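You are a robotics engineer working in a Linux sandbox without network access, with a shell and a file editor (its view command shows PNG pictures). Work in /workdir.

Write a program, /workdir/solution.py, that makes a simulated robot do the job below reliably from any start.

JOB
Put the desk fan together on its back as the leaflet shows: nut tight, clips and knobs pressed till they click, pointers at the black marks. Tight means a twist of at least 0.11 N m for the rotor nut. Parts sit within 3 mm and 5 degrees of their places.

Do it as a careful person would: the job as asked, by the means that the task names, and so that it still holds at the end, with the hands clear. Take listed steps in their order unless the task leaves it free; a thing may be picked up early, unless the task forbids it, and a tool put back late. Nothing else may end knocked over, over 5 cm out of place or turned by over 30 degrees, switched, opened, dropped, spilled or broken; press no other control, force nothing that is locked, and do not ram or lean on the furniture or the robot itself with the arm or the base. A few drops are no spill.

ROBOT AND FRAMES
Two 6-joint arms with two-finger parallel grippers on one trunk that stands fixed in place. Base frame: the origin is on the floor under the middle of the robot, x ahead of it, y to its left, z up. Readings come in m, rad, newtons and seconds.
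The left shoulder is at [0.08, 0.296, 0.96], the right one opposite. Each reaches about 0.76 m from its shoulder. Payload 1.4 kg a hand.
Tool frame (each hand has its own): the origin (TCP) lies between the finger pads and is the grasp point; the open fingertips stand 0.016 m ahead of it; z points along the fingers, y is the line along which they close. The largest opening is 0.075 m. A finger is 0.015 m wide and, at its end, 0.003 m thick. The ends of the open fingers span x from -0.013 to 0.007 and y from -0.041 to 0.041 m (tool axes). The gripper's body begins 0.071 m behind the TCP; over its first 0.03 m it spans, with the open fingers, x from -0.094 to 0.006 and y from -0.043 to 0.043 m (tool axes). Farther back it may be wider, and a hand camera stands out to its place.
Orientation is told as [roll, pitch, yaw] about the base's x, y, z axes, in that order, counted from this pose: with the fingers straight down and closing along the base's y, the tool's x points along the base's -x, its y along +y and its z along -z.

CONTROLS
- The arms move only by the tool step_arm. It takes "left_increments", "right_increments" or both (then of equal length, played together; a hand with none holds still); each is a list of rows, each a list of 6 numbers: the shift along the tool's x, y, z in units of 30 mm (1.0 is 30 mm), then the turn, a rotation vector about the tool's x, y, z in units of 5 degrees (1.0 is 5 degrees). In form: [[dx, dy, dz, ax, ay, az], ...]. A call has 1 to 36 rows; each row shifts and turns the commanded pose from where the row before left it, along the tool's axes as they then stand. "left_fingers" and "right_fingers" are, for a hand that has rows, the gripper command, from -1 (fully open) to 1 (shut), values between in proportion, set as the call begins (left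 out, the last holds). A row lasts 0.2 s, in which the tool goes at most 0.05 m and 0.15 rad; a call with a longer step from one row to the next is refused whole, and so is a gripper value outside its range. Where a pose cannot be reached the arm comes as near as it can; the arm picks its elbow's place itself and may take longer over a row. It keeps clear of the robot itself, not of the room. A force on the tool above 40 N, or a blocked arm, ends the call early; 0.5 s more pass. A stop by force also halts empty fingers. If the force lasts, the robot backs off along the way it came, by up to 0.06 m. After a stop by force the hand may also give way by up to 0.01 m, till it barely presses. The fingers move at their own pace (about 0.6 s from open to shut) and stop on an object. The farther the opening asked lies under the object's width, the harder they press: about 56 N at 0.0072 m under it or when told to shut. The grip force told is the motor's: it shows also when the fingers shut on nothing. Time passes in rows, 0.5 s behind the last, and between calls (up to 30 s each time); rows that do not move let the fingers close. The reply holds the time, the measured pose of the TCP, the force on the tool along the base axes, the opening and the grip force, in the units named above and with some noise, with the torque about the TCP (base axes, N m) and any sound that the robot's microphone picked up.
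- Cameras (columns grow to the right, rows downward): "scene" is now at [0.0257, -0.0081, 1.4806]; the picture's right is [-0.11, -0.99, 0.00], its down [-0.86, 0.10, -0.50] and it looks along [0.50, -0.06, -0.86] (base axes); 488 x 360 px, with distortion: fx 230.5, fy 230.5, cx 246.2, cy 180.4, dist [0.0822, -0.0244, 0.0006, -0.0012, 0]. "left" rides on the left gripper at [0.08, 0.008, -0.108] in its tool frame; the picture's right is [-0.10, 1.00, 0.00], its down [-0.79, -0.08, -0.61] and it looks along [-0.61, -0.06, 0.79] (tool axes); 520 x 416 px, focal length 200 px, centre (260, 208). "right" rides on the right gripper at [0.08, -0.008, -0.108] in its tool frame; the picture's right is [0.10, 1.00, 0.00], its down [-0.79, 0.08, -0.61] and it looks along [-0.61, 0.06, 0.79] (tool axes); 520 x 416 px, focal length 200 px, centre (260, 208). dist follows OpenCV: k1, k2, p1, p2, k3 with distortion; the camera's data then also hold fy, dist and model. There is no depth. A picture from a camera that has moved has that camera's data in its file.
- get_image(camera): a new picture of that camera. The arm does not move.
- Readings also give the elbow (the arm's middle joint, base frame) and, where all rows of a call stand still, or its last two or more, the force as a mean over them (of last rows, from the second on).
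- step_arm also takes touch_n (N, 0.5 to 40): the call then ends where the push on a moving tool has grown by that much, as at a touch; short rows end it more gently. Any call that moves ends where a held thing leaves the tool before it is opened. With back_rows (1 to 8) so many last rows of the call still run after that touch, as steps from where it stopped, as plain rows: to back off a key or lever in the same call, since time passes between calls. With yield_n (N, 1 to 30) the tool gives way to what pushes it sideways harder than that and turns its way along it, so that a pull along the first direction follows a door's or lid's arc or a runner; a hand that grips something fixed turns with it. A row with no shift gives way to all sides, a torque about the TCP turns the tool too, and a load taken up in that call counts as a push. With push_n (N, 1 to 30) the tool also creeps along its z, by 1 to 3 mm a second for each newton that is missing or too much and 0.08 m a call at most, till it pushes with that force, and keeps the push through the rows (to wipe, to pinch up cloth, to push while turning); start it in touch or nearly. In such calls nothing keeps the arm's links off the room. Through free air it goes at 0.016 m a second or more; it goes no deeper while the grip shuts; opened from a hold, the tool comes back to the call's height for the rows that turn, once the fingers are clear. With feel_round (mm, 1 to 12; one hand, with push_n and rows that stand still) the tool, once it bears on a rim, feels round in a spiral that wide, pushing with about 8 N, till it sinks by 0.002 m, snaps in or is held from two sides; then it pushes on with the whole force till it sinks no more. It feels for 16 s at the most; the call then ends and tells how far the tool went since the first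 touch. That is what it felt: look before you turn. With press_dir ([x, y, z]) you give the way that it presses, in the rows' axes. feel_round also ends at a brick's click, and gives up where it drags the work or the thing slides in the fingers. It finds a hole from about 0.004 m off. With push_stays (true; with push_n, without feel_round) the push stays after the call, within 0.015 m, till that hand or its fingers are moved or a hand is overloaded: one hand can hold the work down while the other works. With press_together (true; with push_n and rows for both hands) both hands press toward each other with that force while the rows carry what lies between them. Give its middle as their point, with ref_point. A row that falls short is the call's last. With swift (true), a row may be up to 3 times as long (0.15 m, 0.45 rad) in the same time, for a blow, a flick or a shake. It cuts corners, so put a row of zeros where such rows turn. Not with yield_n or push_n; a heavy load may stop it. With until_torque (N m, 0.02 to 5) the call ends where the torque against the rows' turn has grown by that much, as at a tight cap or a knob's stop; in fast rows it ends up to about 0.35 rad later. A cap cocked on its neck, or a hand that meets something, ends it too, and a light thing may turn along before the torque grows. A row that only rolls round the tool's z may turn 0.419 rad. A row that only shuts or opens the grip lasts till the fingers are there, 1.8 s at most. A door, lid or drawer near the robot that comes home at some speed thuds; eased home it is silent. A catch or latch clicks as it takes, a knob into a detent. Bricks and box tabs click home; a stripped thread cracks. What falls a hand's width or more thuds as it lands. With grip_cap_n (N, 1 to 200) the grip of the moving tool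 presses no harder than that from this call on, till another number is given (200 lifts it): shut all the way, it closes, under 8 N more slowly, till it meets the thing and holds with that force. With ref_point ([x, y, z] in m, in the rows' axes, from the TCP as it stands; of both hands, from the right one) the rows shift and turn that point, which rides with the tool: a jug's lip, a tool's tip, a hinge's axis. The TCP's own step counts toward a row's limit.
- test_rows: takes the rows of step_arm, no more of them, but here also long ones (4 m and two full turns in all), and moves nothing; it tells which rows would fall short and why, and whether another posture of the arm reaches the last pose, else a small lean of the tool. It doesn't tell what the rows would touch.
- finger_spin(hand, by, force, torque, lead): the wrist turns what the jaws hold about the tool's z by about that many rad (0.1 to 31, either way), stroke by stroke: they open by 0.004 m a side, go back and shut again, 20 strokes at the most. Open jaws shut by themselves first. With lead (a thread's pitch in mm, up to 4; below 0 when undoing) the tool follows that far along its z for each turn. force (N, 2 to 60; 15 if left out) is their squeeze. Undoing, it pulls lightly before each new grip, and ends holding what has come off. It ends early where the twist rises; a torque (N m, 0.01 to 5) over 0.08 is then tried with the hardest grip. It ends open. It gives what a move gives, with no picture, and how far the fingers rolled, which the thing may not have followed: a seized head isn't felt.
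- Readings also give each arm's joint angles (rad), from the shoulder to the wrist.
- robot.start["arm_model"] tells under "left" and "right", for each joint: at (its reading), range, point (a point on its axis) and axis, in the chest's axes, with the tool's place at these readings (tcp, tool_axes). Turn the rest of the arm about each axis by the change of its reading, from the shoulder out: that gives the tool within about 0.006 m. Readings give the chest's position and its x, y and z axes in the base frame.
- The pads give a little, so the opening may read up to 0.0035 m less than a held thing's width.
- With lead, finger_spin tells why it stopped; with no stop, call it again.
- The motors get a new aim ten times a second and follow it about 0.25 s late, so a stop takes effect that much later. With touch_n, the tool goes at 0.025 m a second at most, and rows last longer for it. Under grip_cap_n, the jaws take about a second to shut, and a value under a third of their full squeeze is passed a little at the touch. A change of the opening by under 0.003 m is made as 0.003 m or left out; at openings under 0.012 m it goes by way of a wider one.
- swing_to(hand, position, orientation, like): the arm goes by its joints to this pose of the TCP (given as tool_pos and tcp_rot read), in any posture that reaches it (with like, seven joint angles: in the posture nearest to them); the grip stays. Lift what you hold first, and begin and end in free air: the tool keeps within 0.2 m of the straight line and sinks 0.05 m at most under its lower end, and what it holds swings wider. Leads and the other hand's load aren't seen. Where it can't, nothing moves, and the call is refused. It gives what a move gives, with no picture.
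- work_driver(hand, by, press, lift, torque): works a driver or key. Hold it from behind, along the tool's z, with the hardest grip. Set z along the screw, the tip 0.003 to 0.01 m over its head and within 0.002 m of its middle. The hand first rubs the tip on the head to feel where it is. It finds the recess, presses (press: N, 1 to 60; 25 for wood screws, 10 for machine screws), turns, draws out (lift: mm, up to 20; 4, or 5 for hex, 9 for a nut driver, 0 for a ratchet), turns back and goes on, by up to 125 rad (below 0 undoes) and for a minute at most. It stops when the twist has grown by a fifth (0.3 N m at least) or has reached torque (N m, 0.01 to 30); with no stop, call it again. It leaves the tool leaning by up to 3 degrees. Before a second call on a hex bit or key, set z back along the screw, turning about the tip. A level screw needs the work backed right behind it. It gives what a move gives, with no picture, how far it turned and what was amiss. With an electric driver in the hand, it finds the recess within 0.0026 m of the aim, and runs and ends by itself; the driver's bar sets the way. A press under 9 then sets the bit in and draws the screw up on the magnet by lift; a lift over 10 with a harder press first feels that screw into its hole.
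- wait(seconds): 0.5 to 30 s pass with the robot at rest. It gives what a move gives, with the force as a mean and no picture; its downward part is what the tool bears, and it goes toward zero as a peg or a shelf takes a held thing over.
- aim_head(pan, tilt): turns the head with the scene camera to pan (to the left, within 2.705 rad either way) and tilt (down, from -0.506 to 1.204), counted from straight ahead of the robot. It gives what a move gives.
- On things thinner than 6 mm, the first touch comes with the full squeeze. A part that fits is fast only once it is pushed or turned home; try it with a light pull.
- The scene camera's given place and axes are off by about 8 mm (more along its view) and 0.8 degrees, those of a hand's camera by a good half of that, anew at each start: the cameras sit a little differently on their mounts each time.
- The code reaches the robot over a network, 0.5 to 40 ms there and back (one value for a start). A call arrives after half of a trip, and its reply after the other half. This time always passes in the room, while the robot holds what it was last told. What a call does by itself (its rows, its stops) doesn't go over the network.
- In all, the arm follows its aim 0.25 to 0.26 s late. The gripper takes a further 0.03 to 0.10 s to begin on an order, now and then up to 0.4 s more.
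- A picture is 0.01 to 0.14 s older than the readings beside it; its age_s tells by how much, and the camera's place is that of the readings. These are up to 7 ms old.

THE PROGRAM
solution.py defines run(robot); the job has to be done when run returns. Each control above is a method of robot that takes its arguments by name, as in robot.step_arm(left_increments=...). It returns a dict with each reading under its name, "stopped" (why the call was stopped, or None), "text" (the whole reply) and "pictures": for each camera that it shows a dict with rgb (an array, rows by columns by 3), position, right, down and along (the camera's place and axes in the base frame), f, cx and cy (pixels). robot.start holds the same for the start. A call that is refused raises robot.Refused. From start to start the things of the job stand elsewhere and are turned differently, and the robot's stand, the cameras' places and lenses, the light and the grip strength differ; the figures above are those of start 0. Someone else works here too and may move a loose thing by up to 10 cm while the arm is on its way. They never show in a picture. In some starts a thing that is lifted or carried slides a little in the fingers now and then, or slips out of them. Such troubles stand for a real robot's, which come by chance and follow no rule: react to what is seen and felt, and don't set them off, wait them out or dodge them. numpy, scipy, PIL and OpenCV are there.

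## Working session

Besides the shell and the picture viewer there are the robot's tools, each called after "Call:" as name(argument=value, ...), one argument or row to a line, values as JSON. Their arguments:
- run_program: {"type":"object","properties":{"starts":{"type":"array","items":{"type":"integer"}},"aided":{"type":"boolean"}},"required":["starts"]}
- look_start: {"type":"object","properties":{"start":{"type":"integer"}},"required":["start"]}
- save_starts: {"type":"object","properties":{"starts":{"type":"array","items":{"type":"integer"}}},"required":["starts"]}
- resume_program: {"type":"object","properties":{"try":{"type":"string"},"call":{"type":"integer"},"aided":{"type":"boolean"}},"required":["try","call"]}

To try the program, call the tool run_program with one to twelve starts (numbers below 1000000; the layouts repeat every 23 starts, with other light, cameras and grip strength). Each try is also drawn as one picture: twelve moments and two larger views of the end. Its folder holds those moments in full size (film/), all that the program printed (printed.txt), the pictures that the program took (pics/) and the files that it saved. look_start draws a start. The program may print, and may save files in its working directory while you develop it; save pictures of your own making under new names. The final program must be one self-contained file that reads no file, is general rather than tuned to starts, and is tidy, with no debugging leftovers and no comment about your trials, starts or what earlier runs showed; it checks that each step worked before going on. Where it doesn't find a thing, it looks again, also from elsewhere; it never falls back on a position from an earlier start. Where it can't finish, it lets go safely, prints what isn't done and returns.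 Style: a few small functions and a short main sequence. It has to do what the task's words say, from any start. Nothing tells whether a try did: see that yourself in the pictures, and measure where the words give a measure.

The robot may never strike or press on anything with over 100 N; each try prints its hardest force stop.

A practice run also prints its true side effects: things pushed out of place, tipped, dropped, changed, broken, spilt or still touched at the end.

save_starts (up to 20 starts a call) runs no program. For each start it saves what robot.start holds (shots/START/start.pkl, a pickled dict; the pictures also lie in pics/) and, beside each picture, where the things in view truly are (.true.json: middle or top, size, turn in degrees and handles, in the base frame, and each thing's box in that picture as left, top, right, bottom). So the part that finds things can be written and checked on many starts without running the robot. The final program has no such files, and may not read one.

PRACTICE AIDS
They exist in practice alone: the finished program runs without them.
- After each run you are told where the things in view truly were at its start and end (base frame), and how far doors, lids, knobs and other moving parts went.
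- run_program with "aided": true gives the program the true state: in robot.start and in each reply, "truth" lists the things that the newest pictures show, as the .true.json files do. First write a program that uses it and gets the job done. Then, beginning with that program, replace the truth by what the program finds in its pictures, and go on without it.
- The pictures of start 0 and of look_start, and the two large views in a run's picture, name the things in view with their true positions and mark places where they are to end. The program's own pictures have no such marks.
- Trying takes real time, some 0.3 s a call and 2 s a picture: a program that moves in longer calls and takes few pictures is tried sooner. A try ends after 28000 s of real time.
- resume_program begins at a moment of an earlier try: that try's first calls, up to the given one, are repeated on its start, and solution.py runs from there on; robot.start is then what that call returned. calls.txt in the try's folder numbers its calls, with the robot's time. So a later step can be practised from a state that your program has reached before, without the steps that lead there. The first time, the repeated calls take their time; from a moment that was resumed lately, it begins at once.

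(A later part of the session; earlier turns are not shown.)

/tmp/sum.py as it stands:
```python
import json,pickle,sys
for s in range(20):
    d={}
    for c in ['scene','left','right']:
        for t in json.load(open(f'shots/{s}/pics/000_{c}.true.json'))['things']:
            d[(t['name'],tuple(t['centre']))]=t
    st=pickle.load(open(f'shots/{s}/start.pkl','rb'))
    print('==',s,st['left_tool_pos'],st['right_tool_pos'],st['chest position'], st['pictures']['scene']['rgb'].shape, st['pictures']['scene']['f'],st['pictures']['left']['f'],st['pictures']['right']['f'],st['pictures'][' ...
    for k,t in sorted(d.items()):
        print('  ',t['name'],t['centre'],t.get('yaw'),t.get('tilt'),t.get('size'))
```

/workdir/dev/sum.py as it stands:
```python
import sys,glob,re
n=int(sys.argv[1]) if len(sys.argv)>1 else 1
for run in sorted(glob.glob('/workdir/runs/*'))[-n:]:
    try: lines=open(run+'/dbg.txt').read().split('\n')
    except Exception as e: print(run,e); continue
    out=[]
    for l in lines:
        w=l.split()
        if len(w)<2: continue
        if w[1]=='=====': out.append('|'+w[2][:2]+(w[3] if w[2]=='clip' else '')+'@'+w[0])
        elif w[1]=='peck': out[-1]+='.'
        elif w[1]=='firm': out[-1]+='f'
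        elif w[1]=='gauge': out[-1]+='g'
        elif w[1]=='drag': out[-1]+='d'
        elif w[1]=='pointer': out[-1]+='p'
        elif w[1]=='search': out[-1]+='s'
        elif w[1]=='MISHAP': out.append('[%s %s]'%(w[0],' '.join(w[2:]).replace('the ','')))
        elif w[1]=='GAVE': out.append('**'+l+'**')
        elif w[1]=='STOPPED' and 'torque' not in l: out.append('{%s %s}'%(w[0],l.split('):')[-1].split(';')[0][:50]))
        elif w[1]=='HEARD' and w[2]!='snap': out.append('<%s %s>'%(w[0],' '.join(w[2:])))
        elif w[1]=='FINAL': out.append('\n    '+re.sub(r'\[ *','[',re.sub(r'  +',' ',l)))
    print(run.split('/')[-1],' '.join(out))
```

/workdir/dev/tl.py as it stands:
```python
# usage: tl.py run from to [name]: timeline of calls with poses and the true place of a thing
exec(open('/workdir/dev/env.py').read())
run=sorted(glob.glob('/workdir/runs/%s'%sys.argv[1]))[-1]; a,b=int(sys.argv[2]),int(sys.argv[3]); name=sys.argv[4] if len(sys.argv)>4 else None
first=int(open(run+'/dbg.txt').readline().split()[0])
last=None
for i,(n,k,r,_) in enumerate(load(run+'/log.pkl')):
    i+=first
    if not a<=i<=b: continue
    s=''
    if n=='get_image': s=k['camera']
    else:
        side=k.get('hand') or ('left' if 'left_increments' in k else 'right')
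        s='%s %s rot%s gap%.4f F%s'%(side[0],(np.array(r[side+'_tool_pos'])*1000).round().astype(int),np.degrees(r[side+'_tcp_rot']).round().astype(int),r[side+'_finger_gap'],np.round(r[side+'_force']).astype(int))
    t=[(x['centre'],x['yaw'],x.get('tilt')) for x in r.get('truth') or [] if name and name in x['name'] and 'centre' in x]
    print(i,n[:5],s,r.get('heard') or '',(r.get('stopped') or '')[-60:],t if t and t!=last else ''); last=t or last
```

Call:
run_program(
  starts=[10,5,14,15,16,17,18,19],
  aided=true,
)

```text
start 10: the program ran to its end; ended at 928 s after 604 calls; force stops 0; side effects: none; picture: runs/037_start10/film.png
truly, at the start (base frame, m): fan rotor middle [0.649, 0.211, 0.76], turned -90.0 degrees; front grille middle [0.645, -0.22, 0.758], turned -90.0 degrees; rotor nut middle [0.535, 0.15, 0.755], turned 180.0 degrees; grille clip middle [0.51, -0.15, 0.754], turned 180.0 degrees; grille clip middle [0.506, -0.292, 0.754], turned 151.0 degrees; grille clip middle [0.592, -0.388, 0.746], turned 60.0 degrees; grille clip middle [0.49, 0.21, 0.754], turned 180.0 degrees; speed knob middle [0.535, 0.275, 0.756], turned -55.0 degrees; timer knob middle [0.452, 0.295, 0.756], turned -154.0 degrees; room door lever middle [0.338, -0.684, 1.021], turned to -0.0 degrees (shut 0.0, open 40.0); yellow t-shirt middle [0.593, 0.46, 0.792], its own corners (two of the hem, then the upper outer ends) [[0.704, 0.485, 0.795], [0.701, 0.41, 0.789], [0.621, 0.393, 0.791], [0.624, 0.523, 0.792]], the middle of its top edge [0.705, 0.462, 0.791], 27% lying open; folded t-shirt middle [0.613, 0.452, 0.771], turned -89.0 degrees; folded t-shirt middle [0.611, 0.455, 0.75], turned -91.0 degrees
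truly, at the end (base frame, m): fan rotor middle [0.52, 0.016, 0.782], turned 58.0 degrees; front grille middle [0.518, 0.014, 0.82], turned -65.0 degrees; rotor nut middle [0.518, 0.014, 0.802], turned -121.0 degrees; grille clip middle [0.454, 0.089, 0.822], turned -151.0 degrees; grille clip middle [0.443, -0.05, 0.822], turned 180.0 degrees; grille clip middle [0.457, -0.281, 0.754], turned 73.0 degrees; grille clip middle [0.582, -0.062, 0.822], turned -167.0 degrees; speed knob middle [0.535, 0.275, 0.756], turned -55.0 degrees; timer knob middle [0.452, 0.295, 0.756], turned -154.0 degrees; yellow t-shirt middle [0.593, 0.46, 0.792], its own corners (two of the hem, then the upper outer ends) [[0.704, 0.485, 0.795], [0.701, 0.41, 0.789], [0.621, 0.393, 0.791], [0.624, 0.523, 0.792]], the middle of its top edge [0.705, 0.462, 0.791], 27% lying open; folded t-shirt middle [0.613, 0.452, 0.771], turned -89.0 degrees; folded t-shirt middle [0.611, 0.455, 0.75], turned -91.0 degrees; desk fan case middle [0.52, 0.039, 0.786], turned -5.0 degrees
truly, parts that move: room door lever turns from 0 (shut) to 40 (open) degrees: -0 at the start, -0 to -0 on the way, -0 at the end
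Trying again: the nut isn't in the fingers.
Trying again: the clip isn't where it was.
Trying again: the clip isn't where it was.
Trying again: the clip isn't where it was.
Trying again: the clip has to be taken another way.
Trying again: the clip has to be taken another way.
Trying again: the clip has to be taken another way.
Trying again: the clip has to be taken another way.
Trying again: the clip has to be taken another way.
Trying again: the clip has to be taken another way.
STOPPED at clip 4 it failed too often

start 5: the program ran to its end; ended at 907 s after 553 calls; force stops 0; side effects: none; picture: runs/037_start5/film.png
truly, at the start (base frame, m): fan rotor middle [0.649, 0.211, 0.76], turned -90.0 degrees; front grille middle [0.645, -0.22, 0.758], turned -90.0 degrees; rotor nut middle [0.535, 0.15, 0.755], turned 180.0 degrees; grille clip middle [0.51, -0.15, 0.754], turned 180.0 degrees; grille clip middle [0.495, -0.215, 0.754], turned 180.0 degrees; grille clip middle [0.488, -0.294, 0.754], turned 37.0 degrees; grille clip middle [0.49, 0.21, 0.754], turned 180.0 degrees; speed knob middle [0.535, 0.275, 0.756], turned -55.0 degrees; timer knob middle [0.474, 0.311, 0.756], turned -73.0 degrees; room door lever middle [0.338, -0.684, 1.021], turned to -0.0 degrees (shut 0.0, open 40.0); yellow t-shirt middle [0.593, 0.46, 0.792], its own corners (two of the hem, then the upper outer ends) [[0.704, 0.485, 0.795], [0.701, 0.41, 0.789], [0.621, 0.393, 0.791], [0.624, 0.523, 0.792]], the middle of its top edge [0.705, 0.462, 0.791], 27% lying open; folded t-shirt middle [0.613, 0.452, 0.771], turned -89.0 degrees
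truly, at the end (base frame, m): fan rotor middle [0.527, 0.006, 0.782], turned -17.0 degrees; front grille middle [0.523, 0.007, 0.82], turned -59.0 degrees; rotor nut middle [0.523, 0.008, 0.802], turned -61.0 degrees; grille clip middle [0.591, 0.08, 0.822], turned 174.0 degrees; grille clip middle [0.595, -0.06, 0.822], turned -161.0 degrees; grille clip middle [0.455, -0.064, 0.822], turned 69.0 degrees; grille clip middle [0.451, 0.076, 0.822], turned 152.0 degrees; speed knob middle [0.475, 0.128, 0.824], turned 3.0 degrees; timer knob middle [0.565, 0.131, 0.824], turned 1.0 degrees; yellow t-shirt middle [0.593, 0.46, 0.792], its own corners (two of the hem, then the upper outer ends) [[0.704, 0.485, 0.795], [0.701, 0.41, 0.789], [0.621, 0.393, 0.791], [0.624, 0.523, 0.792]], the middle of its top edge [0.705, 0.462, 0.791], 27% lying open; folded t-shirt middle [0.613, 0.452, 0.771], turned -89.0 degrees; folded t-shirt middle [0.611, 0.455, 0.75], turned -91.0 degrees; desk fan case middle [0.523, 0.033, 0.786], turned 2.0 degrees
truly, parts that move: room door lever turns from 0 (shut) to 40 (open) degrees: -0 at the start, -0 to -0 on the way, -0 at the end
Trying again: the nut isn't where it was.
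Trying again: the nut isn't in the fingers.
done

start 14: the program ran to its end; ended at 701 s after 413 calls; force stops 4, the hardest at 42 N; side effects: none; picture: runs/037_start14/film.png
truly, at the start (base frame, m): fan rotor middle [0.649, 0.161, 0.76], turned -90.0 degrees; front grille middle [0.645, -0.27, 0.758], turned -90.0 degrees; rotor nut middle [0.535, 0.1, 0.755], turned 180.0 degrees; grille clip middle [0.51, -0.2, 0.754], turned 180.0 degrees; grille clip middle [0.495, -0.265, 0.754], turned 180.0 degrees; grille clip middle [0.472, -0.375, 0.751], turned -167.0 degrees; grille clip middle [0.49, 0.16, 0.754], turned 180.0 degrees; speed knob middle [0.535, 0.225, 0.756], turned -55.0 degrees; timer knob middle [0.475, 0.225, 0.756], turned -55.0 degrees; desk fan case middle [0.595, -0.05, 0.786], turned -90.0 degrees; drying board middle [0.595, -0.05, 0.744], turned -90.0 degrees; yellow t-shirt middle [0.593, 0.41, 0.792], its own corners (two of the hem, then the upper outer ends) [[0.704, 0.435, 0.795], [0.701, 0.36, 0.789], [0.621, 0.343, 0.791], [0.624, 0.473, 0.792]], the middle of its top edge [0.705, 0.412, 0.791], 27% lying open
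truly, at the end (base frame, m): fan rotor middle [0.515, -0.429, 0.786], turned -60.0 degrees; front grille middle [0.516, -0.43, 0.825], turned -120.0 degrees; rotor nut middle [0.515, -0.427, 0.806], turned -163.0 degrees; grille clip middle [0.52, -0.338, 0.837], turned -158.0 degrees; grille clip middle [0.49, 0.16, 0.754], turned -180.0 degrees; speed knob middle [0.535, 0.224, 0.756], turned -55.0 degrees; timer knob middle [0.475, 0.225, 0.756], turned -55.0 degrees; desk fan case middle [0.536, -0.413, 0.791], turned -59.0 degrees; yellow t-shirt middle [0.593, 0.41, 0.792], its own corners (two of the hem, then the upper outer ends) [[0.704, 0.435, 0.795], [0.701, 0.36, 0.789], [0.621, 0.343, 0.791], [0.624, 0.473, 0.792]], the middle of its top edge [0.705, 0.412, 0.791], 27% lying open; folded t-shirt middle [0.613, 0.402, 0.771], turned -89.0 degrees; folded t-shirt middle [0.611, 0.405, 0.75], turned -91.0 degrees
Trying again: the rotor isn't where it was.
Trying again: the clip doesn't click.
Trying again: the right hand met something on its way.
Trying again: the right hand met something on its way.
Trying again: the right hand met something on its way.
Trying again: the right hand met something on its way.
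STOPPED at clip 1 the case isn't to be seen

start 15: the program ran to its end; ended at 822 s after 521 calls; force stops 0; side effects: none; picture: runs/037_start15/film.png
truly, at the start (base frame, m): fan rotor middle [0.649, 0.261, 0.76], turned -90.0 degrees; front grille middle [0.645, -0.17, 0.758], turned -90.0 degrees; rotor nut middle [0.535, 0.2, 0.755], turned 180.0 degrees; grille clip middle [0.51, -0.1, 0.754], turned 180.0 degrees; grille clip middle [0.495, -0.165, 0.754], turned 180.0 degrees; grille clip middle [0.547, -0.334, 0.746], turned -68.0 degrees; grille clip middle [0.49, 0.26, 0.754], turned 180.0 degrees; speed knob middle [0.522, 0.339, 0.756], turned -177.0 degrees; timer knob middle [0.451, 0.361, 0.756], turned 177.0 degrees; room door lever middle [0.338, -0.634, 1.021], turned to -0.0 degrees (shut 0.0, open 40.0); desk fan case middle [0.595, 0.05, 0.786], turned -90.0 degrees; drying board middle [0.595, 0.05, 0.744], turned -90.0 degrees; yellow t-shirt middle [0.593, 0.51, 0.792], its own corners (two of the hem, then the upper outer ends) [[0.704, 0.535, 0.795], [0.701, 0.46, 0.789], [0.621, 0.443, 0.791], [0.624, 0.573, 0.792]], the middle of its top edge [0.705, 0.512, 0.791], 27% lying open
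truly, at the end (base frame, m): fan rotor middle [0.474, 0.056, 0.782], turned -129.0 degrees; front grille middle [0.477, 0.058, 0.82], turned -91.0 degrees; rotor nut middle [0.477, 0.058, 0.802], turned -130.0 degrees; grille clip middle [0.573, 0.083, 0.822], turned 126.0 degrees; grille clip middle [0.501, -0.038, 0.822], turned 163.0 degrees; grille clip middle [0.381, 0.034, 0.822], turned -56.0 degrees; grille clip middle [0.453, 0.155, 0.822], turned 132.0 degrees; speed knob middle [0.501, 0.186, 0.824], turned -29.0 degrees; timer knob middle [0.578, 0.14, 0.824], turned -29.0 degrees; room door lever middle [0.338, -0.634, 1.021], turned to -0.0 degrees (shut 0.0, open 40.0); yellow t-shirt middle [0.593, 0.51, 0.792], its own corners (two of the hem, then the upper outer ends) [[0.704, 0.535, 0.795], [0.701, 0.46, 0.789], [0.621, 0.443, 0.791], [0.624, 0.573, 0.792]], the middle of its top edge [0.705, 0.512, 0.791], 27% lying open; desk fan case middle [0.49, 0.08, 0.786], turned -31.0 degrees; folded t-shirt middle [0.613, 0.502, 0.771], turned -89.0 degrees; folded t-shirt middle [0.611, 0.505, 0.75], turned -91.0 degrees
truly, parts that move: room door lever turns from 0 (shut) to 40 (open) degrees: -0 at the start, -0 to -0 on the way, -0 at the end
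Trying again: the nut isn't where it was.
done

start 16: the program ran to its end; ended at 850 s after 564 calls; force stops 0; side effects: none; picture: runs/037_start16/film.png
truly, at the start (base frame, m): fan rotor middle [0.649, 0.161, 0.76], turned -90.0 degrees; front grille middle [0.645, -0.27, 0.758], turned -90.0 degrees; rotor nut middle [0.535, 0.1, 0.755], turned 180.0 degrees; grille clip middle [0.51, -0.2, 0.754], turned 180.0 degrees; grille clip middle [0.495, -0.265, 0.754], turned 180.0 degrees; grille clip middle [0.475, -0.364, 0.754], turned -77.0 degrees; grille clip middle [0.49, 0.16, 0.754], turned 180.0 degrees; speed knob middle [0.535, 0.225, 0.756], turned -55.0 degrees; timer knob middle [0.475, 0.225, 0.756], turned -55.0 degrees; desk fan case middle [0.595, -0.05, 0.786], turned -90.0 degrees
truly, at the end (base frame, m): fan rotor middle [0.512, -0.037, 0.782], turned -19.0 degrees; front grille middle [0.508, -0.036, 0.82], turned -55.0 degrees; rotor nut middle [0.509, -0.035, 0.802], turned -113.0 degrees; grille clip middle [0.432, 0.027, 0.822], turned -143.0 degrees; grille clip middle [0.586, -0.097, 0.822], turned -157.0 degrees; grille clip middle [0.447, -0.112, 0.822], turned -40.0 degrees; grille clip middle [0.571, 0.042, 0.822], turned 171.0 degrees; speed knob middle [0.451, 0.081, 0.824], turned 6.0 degrees; timer knob middle [0.541, 0.091, 0.824], turned 5.0 degrees; yellow t-shirt middle [0.593, 0.41, 0.792], its own corners (two of the hem, then the upper outer ends) [[0.704, 0.435, 0.795], [0.701, 0.36, 0.789], [0.621, 0.343, 0.791], [0.624, 0.473, 0.792]], the middle of its top edge [0.705, 0.412, 0.791], 27% lying open; folded t-shirt middle [0.613, 0.402, 0.771], turned -89.0 degrees; folded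 t-shirt middle [0.611, 0.405, 0.75], turned -91.0 degrees; desk fan case middle [0.506, -0.01, 0.786], turned 6.0 degrees
truly, parts that move: room door lever turns from 0 (shut) to 40 (open) degrees: -0 at the start, -0 to -0 on the way, -0 at the end
Trying again: the rotor isn't where it was.
done

start 17: the program ran to its end; ended at 805 s after 513 calls; force stops 0; side effects: none; picture: runs/037_start17/film.png
truly, at the start (base frame, m): fan rotor middle [0.649, 0.161, 0.76], turned -90.0 degrees; front grille middle [0.645, -0.27, 0.758], turned -90.0 degrees; rotor nut middle [0.535, 0.1, 0.755], turned 180.0 degrees; grille clip middle [0.51, -0.2, 0.754], turned 180.0 degrees; grille clip middle [0.495, -0.265, 0.754], turned 180.0 degrees; grille clip middle [0.499, -0.418, 0.746], turned -93.0 degrees; grille clip middle [0.49, 0.16, 0.754], turned 180.0 degrees; speed knob middle [0.535, 0.225, 0.756], turned -55.0 degrees; timer knob middle [0.468, 0.264, 0.756], turned 10.0 degrees; room door lever middle [0.338, -0.734, 1.021], turned to -0.0 degrees (shut 0.0, open 40.0); yellow t-shirt middle [0.593, 0.41, 0.792], its own corners (two of the hem, then the upper outer ends) [[0.704, 0.435, 0.795], [0.701, 0.36, 0.789], [0.621, 0.343, 0.791], [0.624, 0.473, 0.792]], the middle of its top edge [0.705, 0.412, 0.791], 27% lying open; folded t-shirt middle [0.613, 0.402, 0.771], turned -89.0 degrees; folded t-shirt middle [0.611, 0.405, 0.75], turned -91.0 degrees; desk fan case middle [0.595, -0.05, 0.786], turned -90.0 degrees
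truly, at the end (base frame, m): fan rotor middle [0.521, -0.046, 0.782], turned -1.0 degrees; front grille middle [0.516, -0.046, 0.82], turned -62.0 degrees; rotor nut middle [0.517, -0.045, 0.802], turned -60.0 degrees; grille clip middle [0.585, -0.117, 0.822], turned -161.0 degrees; grille clip middle [0.445, -0.113, 0.822], turned -165.0 degrees; grille clip middle [0.589, 0.023, 0.822], turned -46.0 degrees; grille clip middle [0.449, 0.027, 0.822], turned 165.0 degrees; speed knob middle [0.475, 0.078, 0.824], turned -2.0 degrees; timer knob middle [0.565, 0.076, 0.824], turned -2.0 degrees; yellow t-shirt middle [0.593, 0.41, 0.792], its own corners (two of the hem, then the upper outer ends) [[0.704, 0.435, 0.795], [0.701, 0.36, 0.789], [0.621, 0.343, 0.791], [0.624, 0.473, 0.792]], the middle of its top edge [0.705, 0.412, 0.791], 27% lying open; folded t-shirt middle [0.613, 0.402, 0.771], turned -89.0 degrees; folded t-shirt middle [0.611, 0.405, 0.75], turned -91.0 degrees; desk fan case middle [0.518, -0.02, 0.786], turned -2.0 degrees
truly, parts that move: room door lever turns from 0 (shut) to 40 (open) degrees: -0 at the start, -0 to -0 on the way, -0 at the end
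Trying again: the clip isn't where it was.
Trying again: the clip isn't where it was.
done

start 18: the program ran to its end; ended at 848 s after 539 calls; force stops 0; side effects: none; picture: runs/037_start18/film.png
truly, at the start (base frame, m): fan rotor middle [0.649, 0.261, 0.76], turned -90.0 degrees; front grille middle [0.645, -0.17, 0.758], turned -90.0 degrees; rotor nut middle [0.535, 0.2, 0.755], turned 180.0 degrees; grille clip middle [0.51, -0.1, 0.754], turned 180.0 degrees; grille clip middle [0.519, -0.247, 0.754], turned -175.0 degrees; grille clip middle [0.651, -0.337, 0.746], turned 112.0 degrees; grille clip middle [0.49, 0.26, 0.754], turned 180.0 degrees; speed knob middle [0.545, 0.361, 0.756], turned 176.0 degrees; timer knob middle [0.475, 0.325, 0.756], turned -55.0 degrees; room door lever middle [0.338, -0.634, 1.021], turned to -0.0 degrees (shut 0.0, open 40.0); yellow t-shirt middle [0.593, 0.51, 0.792], its own corners (two of the hem, then the upper outer ends) [[0.704, 0.535, 0.795], [0.701, 0.46, 0.789], [0.621, 0.443, 0.791], [0.624, 0.573, 0.792]], the middle of its top edge [0.705, 0.512, 0.791], 27% lying open; desk fan case middle [0.595, 0.05, 0.786], turned -90.0 degrees; drying board middle [0.595, 0.05, 0.744], turned -90.0 degrees
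truly, at the end (base frame, m): fan rotor middle [0.484, 0.049, 0.782], turned -21.0 degrees; front grille middle [0.48, 0.051, 0.82], turned -80.0 degrees; rotor nut middle [0.48, 0.051, 0.802], turned -141.0 degrees; grille clip middle [0.52, -0.039, 0.822], turned 157.0 degrees; grille clip middle [0.39, 0.011, 0.822], turned -166.0 degrees; grille clip middle [0.571, 0.091, 0.822], turned 133.0 degrees; grille clip middle [0.44, 0.142, 0.822], turned 142.0 degrees; speed knob middle [0.482, 0.181, 0.824], turned -19.0 degrees; timer knob middle [0.566, 0.149, 0.824], turned -21.0 degrees; room door lever middle [0.338, -0.634, 1.021], turned to -0.0 degrees (shut 0.0, open 40.0); yellow t-shirt middle [0.593, 0.51, 0.792], its own corners (two of the hem, then the upper outer ends) [[0.704, 0.535, 0.795], [0.701, 0.46, 0.789], [0.621, 0.443, 0.791], [0.624, 0.573, 0.792]], the middle of its top edge [0.705, 0.512, 0.791], 27% lying open; desk fan case middle [0.489, 0.074, 0.786], turned -21.0 degrees; folded t-shirt middle [0.613, 0.502, 0.771], turned -89.0 degrees; folded t-shirt middle [0.611, 0.505, 0.75], turned -91.0 degrees
truly, parts that move: room door lever turns from 0 (shut) to 40 (open) degrees: -0 at the start, -0 to -0 on the way, -0 at the end
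Trying again: the rotor isn't where it was.
Trying again: the clip has to be taken another way.
done

start 19: the program ran to its end; ended at 892 s after 541 calls; force stops 0; side effects: none; picture: runs/037_start19/film.png
truly, at the start (base frame, m): fan rotor middle [0.649, 0.161, 0.76], turned -90.0 degrees; front grille middle [0.645, -0.27, 0.758], turned -90.0 degrees; rotor nut middle [0.535, 0.1, 0.755], turned 180.0 degrees; grille clip middle [0.51, -0.2, 0.754], turned 180.0 degrees; grille clip middle [0.495, -0.265, 0.754], turned 180.0 degrees; grille clip middle [0.623, -0.413, 0.746], turned -141.0 degrees; grille clip middle [0.49, 0.16, 0.754], turned 180.0 degrees; speed knob middle [0.545, 0.24, 0.756], turned -19.0 degrees; timer knob middle [0.475, 0.225, 0.756], turned -55.0 degrees; yellow t-shirt middle [0.593, 0.41, 0.792], its own corners (two of the hem, then the upper outer ends) [[0.704, 0.435, 0.795], [0.701, 0.36, 0.789], [0.621, 0.343, 0.791], [0.624, 0.473, 0.792]], the middle of its top edge [0.705, 0.412, 0.791], 27% lying open; folded t-shirt middle [0.613, 0.402, 0.771], turned -89.0 degrees; folded t-shirt middle [0.611, 0.405, 0.75], turned -91.0 degrees; desk fan case middle [0.595, -0.05, 0.786], turned -90.0 degrees; drying board middle [0.595, -0.05, 0.744], turned -90.0 degrees
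truly, at the end (base frame, m): fan rotor middle [0.518, -0.044, 0.782], turned 7.0 degrees; front grille middle [0.514, -0.043, 0.82], turned -54.0 degrees; rotor nut middle [0.515, -0.043, 0.802], turned -102.0 degrees; grille clip middle [0.592, -0.105, 0.822], turned -160.0 degrees; grille clip middle [0.438, 0.019, 0.822], turned -147.0 degrees; grille clip middle [0.577, 0.034, 0.822], turned -93.0 degrees; grille clip middle [0.452, -0.12, 0.822], turned 154.0 degrees; speed knob middle [0.457, 0.074, 0.824], turned 8.0 degrees; timer knob middle [0.547, 0.083, 0.824], turned 3.0 degrees; yellow t-shirt middle [0.593, 0.41, 0.792], its own corners (two of the hem, then the upper outer ends) [[0.704, 0.435, 0.795], [0.701, 0.36, 0.789], [0.621, 0.343, 0.791], [0.624, 0.473, 0.792]], the middle of its top edge [0.705, 0.412, 0.791], 27% lying open; folded t-shirt middle [0.613, 0.402, 0.771], turned -89.0 degrees; folded t-shirt middle [0.611, 0.405, 0.75], turned -91.0 degrees; desk fan case middle [0.512, -0.018, 0.786], turned 6.0 degrees
truly, parts that move: room door lever turns from 0 (shut) to 40 (open) degrees: -0 at the start, -0 to -0 on the way, -0 at the end
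Trying again: the grille isn't where it was.
Trying again: the clip isn't where it was.
Trying again: the clip isn't where it was.
Trying again: the clip isn't where it was.
Trying again: the clip isn't where it was.
Trying again: the clip isn't where it was.
Trying again: the clip isn't where it was.
done
```

```bash
cd /workdir; python dev/sum.py 8
```

```text
037_start10 |su@0 |ro@21d. |nu@61g. [123 nut isn't in fingers] |gr@261dd. |cl1@316. |cl2@342. |cl3@370 [374 clip isn't where it was] [382 clip isn't where it was].f.f.fg. {454  the arm was blocked}f |cl4@461ssssssssss [485 clip isn't where it was] [497 clip has to be taken another way] [516 clip has to be taken another way] [535 clip has to be taken another way] [554 clip has to be taken another way] [573 clip has to be taken another way] [592 clip has to be taken another way] **592 GAVE UP it failed too often** 
    604 FINAL ro:[2 -2 0] t0 y63 nu:[0 0 1] t0 y-116 gr:[0 0 0] t0 y-60 cl:[-1 0 0] t0 y-146 cl:[0 -1 0] t0 y-175 cl:[0 -1 0] t0 y-162 cl:[-1 140 0] t0 y-146 bl:[139 -39 -68] t0 y-50 or:[152 135 -68] t0 y-149
037_start14 |su@0 |ro@21d [44 rotor isn't where it was]ss. |nu@73g. |gr@277d.. |cl1@326.f. [362 clip doesn't click] {368  the force on the tool passed its limit at 42 N (t} [369 right hand met something on its way] {375  the force on the tool passed its limit at 41 N (t} [376 right hand met something on its way] {382  the force on the tool passed its limit at 40 N (t} <382 pop> [383 right hand met something on its way] {387  the force on the tool passed its limit at 40 N (t} [388 right hand met something on its way] **411 GAVE UP the case isn't to be seen** 
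    413 FINAL ro:[-1 -3 4] t8 y-1 nu:[0 -1 5] t8 y-104 gr:[-1 -4 5] t8 y-61 cl:[-20 3 15] t8 y-99 cl:[120 3 15] t8 y-99 cl:[120 143 15] t8 y-99 cl:[-20 143 15] t8 y-99 bl:[230 502 -68] t0 y4 or:[179 623 -68] t0 y4
037_start15 |su@0 |ro@21d. |nu@59 [66 nut isn't where it was]g. |gr@245d.f |cl1@288. |cl2@314. |cl3@344. {367  the arm was blocked} |cl4@373. {396  the arm was blocked} |bl@402.fppp |or@455.pppp 
    521 FINAL ro:[-4 1 0] t0 y-98 nu:[-1 0 1] t0 y-99 gr:[-1 0 0] t0 y-60 cl:[0 0 0] t0 y163 cl:[-1 0 0] t0 y-25 cl:[0 0 0] t0 y-166 cl:[0 0 0] t0 y157 bl:[-1 0 0] t0 y2 or:[-1 0 0] t0 y2
037_start16 |su@0 |ro@21d [44 rotor isn't where it was]ss. |nu@77g. |gr@280d.f |cl1@321.f |cl2@349. |cl3@375.f |cl4@403.f.f. |bl@448ss.pppp |or@510..pp 
    564 FINAL ro:[-2 -3 0] t0 y-25 nu:[0 0 1] t0 y-119 gr:[-1 1 0] t0 y-61 cl:[0 0 0] t0 y-149 cl:[0 -1 0] t0 y-46 cl:[0 0 0] t0 y-163 cl:[0 0 0] t0 y165 bl:[-1 0 0] t0 y0 or:[-1 0 0] t0 y-1
037_start17 |su@0 |ro@21d. |nu@65g. |gr@248d. |cl1@288. |cl2@318.f. |cl3@356 [360 clip isn't where it was] [371 clip isn't where it was]. |cl4@401ss. {427  the arm was blocked} |bl@433.pp |or@472.pp 
    513 FINAL ro:[-1 -4 0] t0 y1 nu:[0 0 1] t0 y-58 gr:[-1 1 0] t0 y-60 cl:[0 1 0] t0 y167 cl:[0 0 0] t0 y-163 cl:[0 0 0] t0 y-159 cl:[0 1 0] t0 y-44 bl:[-1 1 0] t0 y0 or:[0 1 0] t0 y0
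037_start18 |su@0 |ro@21d [40 rotor isn't where it was]. |nu@71g. |gr@269d. |cl1@313. |cl2@343. |cl3@373.f |cl4@401 [409 clip has to be taken another way]. |bl@446.ppp |or@498.pp 
    539 FINAL ro:[0 -4 0] t0 y0 nu:[0 0 1] t0 y-120 gr:[0 0 0] t0 y-59 cl:[1 0 0] t0 y163 cl:[1 0 0] t0 y-145 cl:[1 1 0] t0 y178 cl:[0 0 0] t0 y154 bl:[0 0 0] t0 y2 or:[0 0 0] t0 y0
037_start19 |su@0 |ro@21d. |nu@64g. |gr@266d [284 grille isn't where it was]. |cl1@307. |cl2@331 [335 clip isn't where it was] [343 clip isn't where it was].f |cl3@373 [379 clip isn't where it was]. |cl4@407ss [414 clip isn't where it was] [422 clip isn't where it was]ss [433 clip isn't where it was].f |bl@465.p |or@496.pp 
    541 FINAL ro:[-1 -3 0] t0 y1 nu:[0 0 1] t0 y-108 gr:[0 1 0] t0 y-60 cl:[0 0 0] t0 y-153 cl:[0 0 0] t0 y148 cl:[0 0 0] t0 y-166 cl:[0 0 0] t0 y-99 bl:[0 0 0] t0 y2 or:[-1 0 0] t0 y-3
037_start5 |su@0 |ro@21d. |nu@57 [64 nut isn't where it was]g.f [179 nut isn't in fingers] |gr@299dd. |cl1@352. |cl2@380. |cl3@406. |cl4@430.f |bl@460.pp |or@497.ppp 
    553 FINAL ro:[-2 -3 0] t0 y-19 nu:[0 1 1] t0 y-63 gr:[-1 1 0] t0 y-61 cl:[0 0 0] t0 y150 cl:[0 1 0] t0 y67 cl:[0 1 0] t0 y-163 cl:[0 0 0] t0 y172 bl:[-1 0 0] t0 y1 or:[-1 0 0] t0 y-1
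```

```bash
cd /workdir && sed -n '/^326 /,/^369 /p' runs/037_start14/dbg.txt | sed 's/  */ /g' | cut -c1-130; python dev/tl.py 037_start14 352 369 "fan case" | cut -c1-170
```

```text
326 examine True 137 0.88 [-0.2 0.3 0.3 0. -0. -0.1] TRUE [0 0 0] t0 y-60
326 ===== clip 1
329 pick clip right 0.52 [ 475.9 -376.4 741.4 14.5 0.3 -1.5] [ 0. 19.]
331 refit True 42 0.66 [-3.5 -2.9 -1.9 -2.1 -0. 3.1]
333 gap 0.0301 [-1.1 -0.8 1. ] [-1.3 1.2 -1.5]
336 hold False True 25 29 0.86 [-1.4 0. -1. 0. -0.1 -0. ]
338 hold False True 27 28 0.96 [ 0.1 -0.1 -0.4 0. -0.1 -0. ]
340 hover [-1.7 1. 11.6]
342 hover [ 0.1 -0.7 11.4]
345 peck 0 [-1.2 1.1 -0.4] [2. 1.2 8. ] TRUE [-2 1 1] t4 y-121
347 firm 0 [-1.2 1.1 -0.4] [ 1.5 1.8 14.1] TRUE [-2 1 1] t4 y-121
350 hover [-1.7 1.1 12.1]
352 hover [-1.5 1.2 11.1]
354 hover [-2. 1.6 10.8]
357 peck 1 [ 0.3 -0.4 -6.6] [2. 1.2 3.6] TRUE [ 0 0 -5] t4 y-121
362 pressed [ 0.7 0.9 25.3] [ 0.2 -0.3 0. -0.4 -0.8 -0.2]
362 MISHAP the clip doesn't click
363 HEARD snap
366 hold False True 25 26 0.89 [ 0.5 -0. -0.8 -0. -0.2 0. ]
368 STOPPED stopped in row 24 (right hand): the force on the tool passed its limit at 42 N (the readings are from after the stop);
369 MISHAP the right hand met something on its way
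352 get_i right   [([0.516, -0.019, 0.786], 1.0, 0)]
353 step_ r [442  24 855] rot[  3 -16  35] gap0.0298 F[-4 -3 -1]   
354 get_i right   
355 step_ r [444  25 842] rot[  3 -17  35] gap0.0298 F[0 2 3]   
356 step_ r [443  25 837] rot[  3 -17  35] gap0.0298 F[2 1 4]   
357 get_i right   
358 step_ r [442  24 834] rot[  3 -17  35] gap0.0298 F[ 2  3 14]   
359 step_ r [442  25 833] rot[  3 -17  35] gap0.0298 F[ 1  0 19]   
360 step_ r [440  23 831] rot[  3 -16  35] gap0.0298 F[ 2  2 21]   
361 step_ r [440  23 830] rot[  3 -16  35] gap0.0298 F[ 1  1 25]   
362 get_i right   
363 step_ r [426  15 858] rot[  4 -12  35] gap0.0298 F[-5 -5 -7] snap  [([0.494, -0.031, 0.802], 1.0, 5)]
364 step_ r [416   9 865] rot[ 4 -9 35] gap0.0298 F[-2 -2 -6]   [([0.482, -0.037, 0.807], 1.0, 9)]
365 step_ r [ 457 -329  864] rot[  4 -12  -4] gap0.0298 F[-6  1 -5]   [([0.491, -0.4, 0.809], -31.0, 6)]
366 get_i right   
367 step_ r [ 451 -325  837] rot[  3 -12  -4] gap0.0298 F[-7  4 35]   [([0.487, -0.397, 0.796], -32.0, 3)]
368 step_ r [ 448 -324  845] rot[  3 -12  -4] gap0.0295 F[0 0 4]   after the stop); the commanded pose is now the measured one [([0.48, -0.398, 0.796], -34.0, 4)]
369 swing r [ 448 -324  846] rot[  3 -12  -4] gap0.0295 F[1 0 1]   
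```

```bash
cd /workdir && wc -l src/* && cat src/a_math.py src/b_vision.py
```

```text
   70 src/a_math.py
  157 src/b_vision.py
  260 src/c_models.py
  190 src/d_arm.py
  120 src/e_bench.py
  119 src/f_plan.py
  299 src/g_hands.py
  225 src/h_steps.py
 1440 total
import copy
from collections import namedtuple
from itertools import product, takewhile

import cv2
import numpy as np
from numpy.lib.stride_tricks import sliding_window_view
from numpy.linalg import inv, norm
from scipy.spatial.transform import Rotation

UP = np.array([0.0, 0.0, 1.0])
DOWN = np.diag([-1.0, 1.0, -1.0])


def pose(R=None, p=(0, 0, 0)):
    T = np.eye(4)
    if R is not None:
        T[:3, :3] = R
    T[:3, 3] = p
    return T


def turn(vector):
    return cv2.Rodrigues(np.asarray(vector, float))[0]


def angle(R):
    return Rotation.from_matrix(R[:3, :3]).as_rotvec()


def upright(p, yaw=0.0):
    return pose(turn(yaw * UP), p)


def shift(p):
    return pose(None, p)


def nudge(x):
    return pose(turn(x[3:]), x[:3])


def twist(T):
    return np.r_[T[:3, 3], angle(T)]


def apply(T, P):
    return np.asarray(P) @ T[:3, :3].T + T[:3, 3]


def gap_to(A, B):
    """Shift and turn from pose A to pose B, in the base's axes."""
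    return np.r_[B[:3, 3] - A[:3, 3], angle(B[:3, :3] @ A[:3, :3].T)]


def moved(T, x):
    return pose(turn(x[3:]) @ T[:3, :3], T[:3, 3] + x[:3])


def yaw_of(T):
    return np.arctan2(T[1, 0], T[0, 0])


def wrap(a, period=2 * np.pi):
    return (a + period / 2) % period - period / 2


def attitude(heading, tilt):
    """Fingers leaning forward by tilt along the heading, closing level."""
    return turn(heading * UP) @ turn([0, -tilt, 0]) @ DOWN


LIGHT = np.array([0.3, 0.4, 0.3])
MINT = np.array([-0.7, 1.0, -0.3])
BLUE = np.array([-0.9, -0.1, 0.7])
ORANGE = np.array([0.8, -0.3, -0.8])
ANY = np.zeros(3)


def chroma(image):
    """Red against green, blue against green and brightness, all as logarithms."""
    a = np.log(cv2.GaussianBlur(image, (0, 0), 1.0).clip(1))
    return a[..., 0] - a[..., 1], a[..., 2] - a[..., 1], a[..., 1]


def white_balance(image):
    """Gains that bring the grey table, the beige board and the mint case to their colours."""
    u, v, y = chroma(image)
    lit = y > np.log(55)
    count = np.histogram2d(u[lit], v[lit], 140, [[-0.7, 0.7]] * 2)[0].astype(np.float32)
    count = np.log(cv2.GaussianBlur(count, (0, 0), 2.0) + 0.5)
    near = cv2.dilate(count, np.ones((7, 7)))
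    score = count + np.roll(near, (-8, 16), (0, 1)) + np.roll(near, (21, 11), (0, 1))
    i, j = np.unravel_index(score.argmax(), score.shape)
    return np.exp([0.695 - i / 100, 0, 0.695 - j / 100]).astype(np.float32)


def lookup(image, pixels):
    grid = pixels.reshape(len(pixels), -1, 2).clip(-1e4, 1e4).astype(np.float32)
    return cv2.remap(image, grid, None, cv2.INTER_LINEAR).reshape(pixels.shape[:-1] + image.shape[2:])


class View:
    """A picture with its lens, the camera's pose and a mask of what isn't hidden."""

    def __init__(self, picture, gains=1.0):
        self.image = picture["rgb"].astype(np.float32) * gains
        self.focal = np.array([picture["f"], picture.get("fy", picture["f"])])
        self.centre = np.array([picture["cx"], picture["cy"]]) - 0.5
        self.dist = picture.get("dist", np.zeros(5))
        axes = np.array([picture["right"], picture["down"], picture["along"]]).T
        self.pose = pose(turn(angle(axes)), picture["position"])
        self.free = np.ones(self.image.shape[:2], np.float32)

    def project(self, X):
        x = X[..., :2] / np.maximum(X[..., 2:], 1e-3)
        r = (x * x).sum(-1, keepdims=True).clip(0, 2.5)
        return x * (1 + self.dist[0] * r + self.dist[1] * r * r) * self.focal + self.centre

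    def pixels(self, P):
        return self.project(apply(inv(self.pose), P))

    def hide(self, X):
        cv2.fillPoly(self.free, [self.project(X).clip(-2000, 2000).round().astype(np.int32)], 0.0)

    def without(self, P):
        """A copy in which the body that these points (base frame) span is hidden too."""
        other = copy.copy(self)
        X = apply(inv(self.pose), P)
        X[:, 2] = X[:, 2].clip(0.01)
        outline = cv2.convexHull(self.project(X).clip(-9000, 9000).astype(np.int32))
        other.free = cv2.fillPoly(self.free.copy(), [outline], 0.0)
        return other


def edges(points, outward, colour, along=None, line=False):
    """Rows of point, outward direction, tangent, colour inside less outside, and thin line or step."""
    n = len(points)
    along = np.cross(UP, outward) if along is None else along
    return np.hstack([np.broadcast_to(a, (n, np.shape(a)[-1])) for a in (points, outward, along, colour, [line])])


def circle(centre, radius, n):
    a = (np.arange(n) + 0.5) * 2 * np.pi / n
    outward = np.c_[np.cos(a), np.sin(a), 0 * a]
    return np.asarray(centre) + radius * outward, outward


def silhouette(points, outward, profile, eye, colour):
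    """The outline of an upright prism whose side is given as (inset, height) pairs."""
    options = np.stack([points - outward * inset + UP * z for inset, z in profile], 1)
    sight = options - eye
    outermost = np.arctan2(np.einsum("ijk,ik->ij", sight, outward), -sight[..., 2]).argmax(1)
    return edges(options[np.arange(len(points)), outermost], outward, colour)


def cylinder(centre, radius, bottom, top, eye, colour, n=32, m=4):
    """The outline of an upright cylinder."""
    points, outward = circle((*centre, 0), radius, n)
    found = [silhouette(points, outward, [(0, bottom), (0, top)], eye, colour)]
    sight = eye[:2] - centre
    for side in (1, -1):
        a = np.arctan2(sight[1], sight[0]) + side * np.arccos(min(radius / norm(sight), 0.99))
        out = np.array([np.cos(a), np.sin(a), 0])
        heights = bottom + (top - bottom) * (np.arange(m) + 0.5) / m
        found.append(edges(np.r_[centre, 0] + radius * out + np.outer(heights, UP), out, colour, UP))
    return np.vstack(found)


def normals(view, X, outward, along):
    pixel = view.project(X)
    t = view.project(X + 1e-4 * along) - pixel
    t /= norm(t, axis=1, keepdims=True) + 1e-12
    n = np.c_[t[:, 1], -t[:, 0]]
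    out = view.project(X + 1e-4 * outward) - pixel
    return pixel, t, n * np.where((n * out).sum(1) < 0, -1, 1)[:, None]


def trace(view, T, E, reach):
    """Seek each edge of E across its expected place: pixel, normal, contrast and whether it is in view."""
    X = apply(T, E[:, :3])
    pixel, t, n = normals(view, X, E[:, 3:6] @ T[:3, :3].T, E[:, 6:9] @ T[:3, :3].T)
    steps = np.arange(-reach - 3, reach + 3.01, 0.5)
    across = pixel[:, None] + steps[:, None] * n[:, None]
    colours = sum(lookup(view.image, across + k * t[:, None]) for k in (-1, 0, 1)) / 3
    windows = sliding_window_view(colours * np.sqrt(120 / colours.mean((1, 2), keepdims=True).clip(30, 120)), 13, axis=1)
    x = np.arange(-6, 7) / 2
    step = -x * np.exp(-x * x / 1.6)
    line = np.exp(-x * x / 2.4) * (1 - x * x / 1.2)
    line -= line.mean()
    change = np.einsum("ijkl,il->ijk", windows, np.where(E[:, 12:] > 0, line / line.clip(0).sum(), step / step.clip(0).sum()))
    response = np.where(E[:, 9:12].any(1)[:, None], np.einsum("ijk,ik->ij", change, E[:, 9:12]), 0.6 * norm(change, axis=2))
    clear = sliding_window_view(lookup(view.free, across)[:, 3:-3], 7, axis=1).min(2) > 0.99
    steps = steps[6:-6]
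    k = (response * clear * np.exp(-0.5 * (steps / reach) ** 2)).argmax(1).clip(1, len(steps) - 2)
    i = np.arange(len(E))
    a, b, c = response[i, k - 1], response[i, k], response[i, k + 1]
    offset = steps[k] + 0.5 * ((a - c) / np.minimum(2 * (a - 2 * b + c), -1e-6)).clip(-1, 1)
    seen = (X[:, 2] > 0.02) & clear[:, len(steps) // 2]
    peak = seen & clear[i, k] & (b > 4) & (np.maximum(a, c) < 1.1 * b)
    return pixel + offset[:, None] * n, n, b * peak, seen


class Fit:
    """The pose of a thing in the camera's frame, from its edges and a guess with the given spread."""

    def __init__(self, view, guess, model, spread, reaches=(10, 6, 3, 2), start=None):
        T = guess if start is None else start
        prior = inv(spread) if np.ndim(spread) == 2 else np.diag(np.asarray(spread, float) ** -2)
        for reach in reaches:
            E = model(inv(T)[:3, 3])
            pixel, n, contrast, seen = trace(view, T, E, reach)
            for k in range(5):
                X = apply(T, E[:, :3])
                miss = ((view.project(X) - pixel) * n).sum(1)
                depth = X[:, 2:].clip(0.02)
                g = np.c_[n * view.focal, -(n * view.focal * X[:, :2]).sum(1, keepdims=True) / depth] / depth @ T[:3, :3]
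                J = np.c_[g, np.cross(E[:, :3], g)]
                scale = max(0.5, reach / 2 * 0.65 ** k)
                weight = (np.minimum(contrast / 12, 1) / (1 + (miss / scale) ** 2) / max(scale, 0.7)) ** 2
                self.information = J.T @ (J * weight[:, None])
                pull = J.T @ (weight * miss) + prior @ twist(inv(guess) @ T)
                T = T @ nudge(-np.linalg.solve(self.information + prior, pull))
        self.pose, self.edges = T, E
        self.hit = (contrast > 0) & (np.abs(miss) < 0.8)
        self.count = self.hit.sum()
        self.share = self.count / max(seen.sum(), 1)
```

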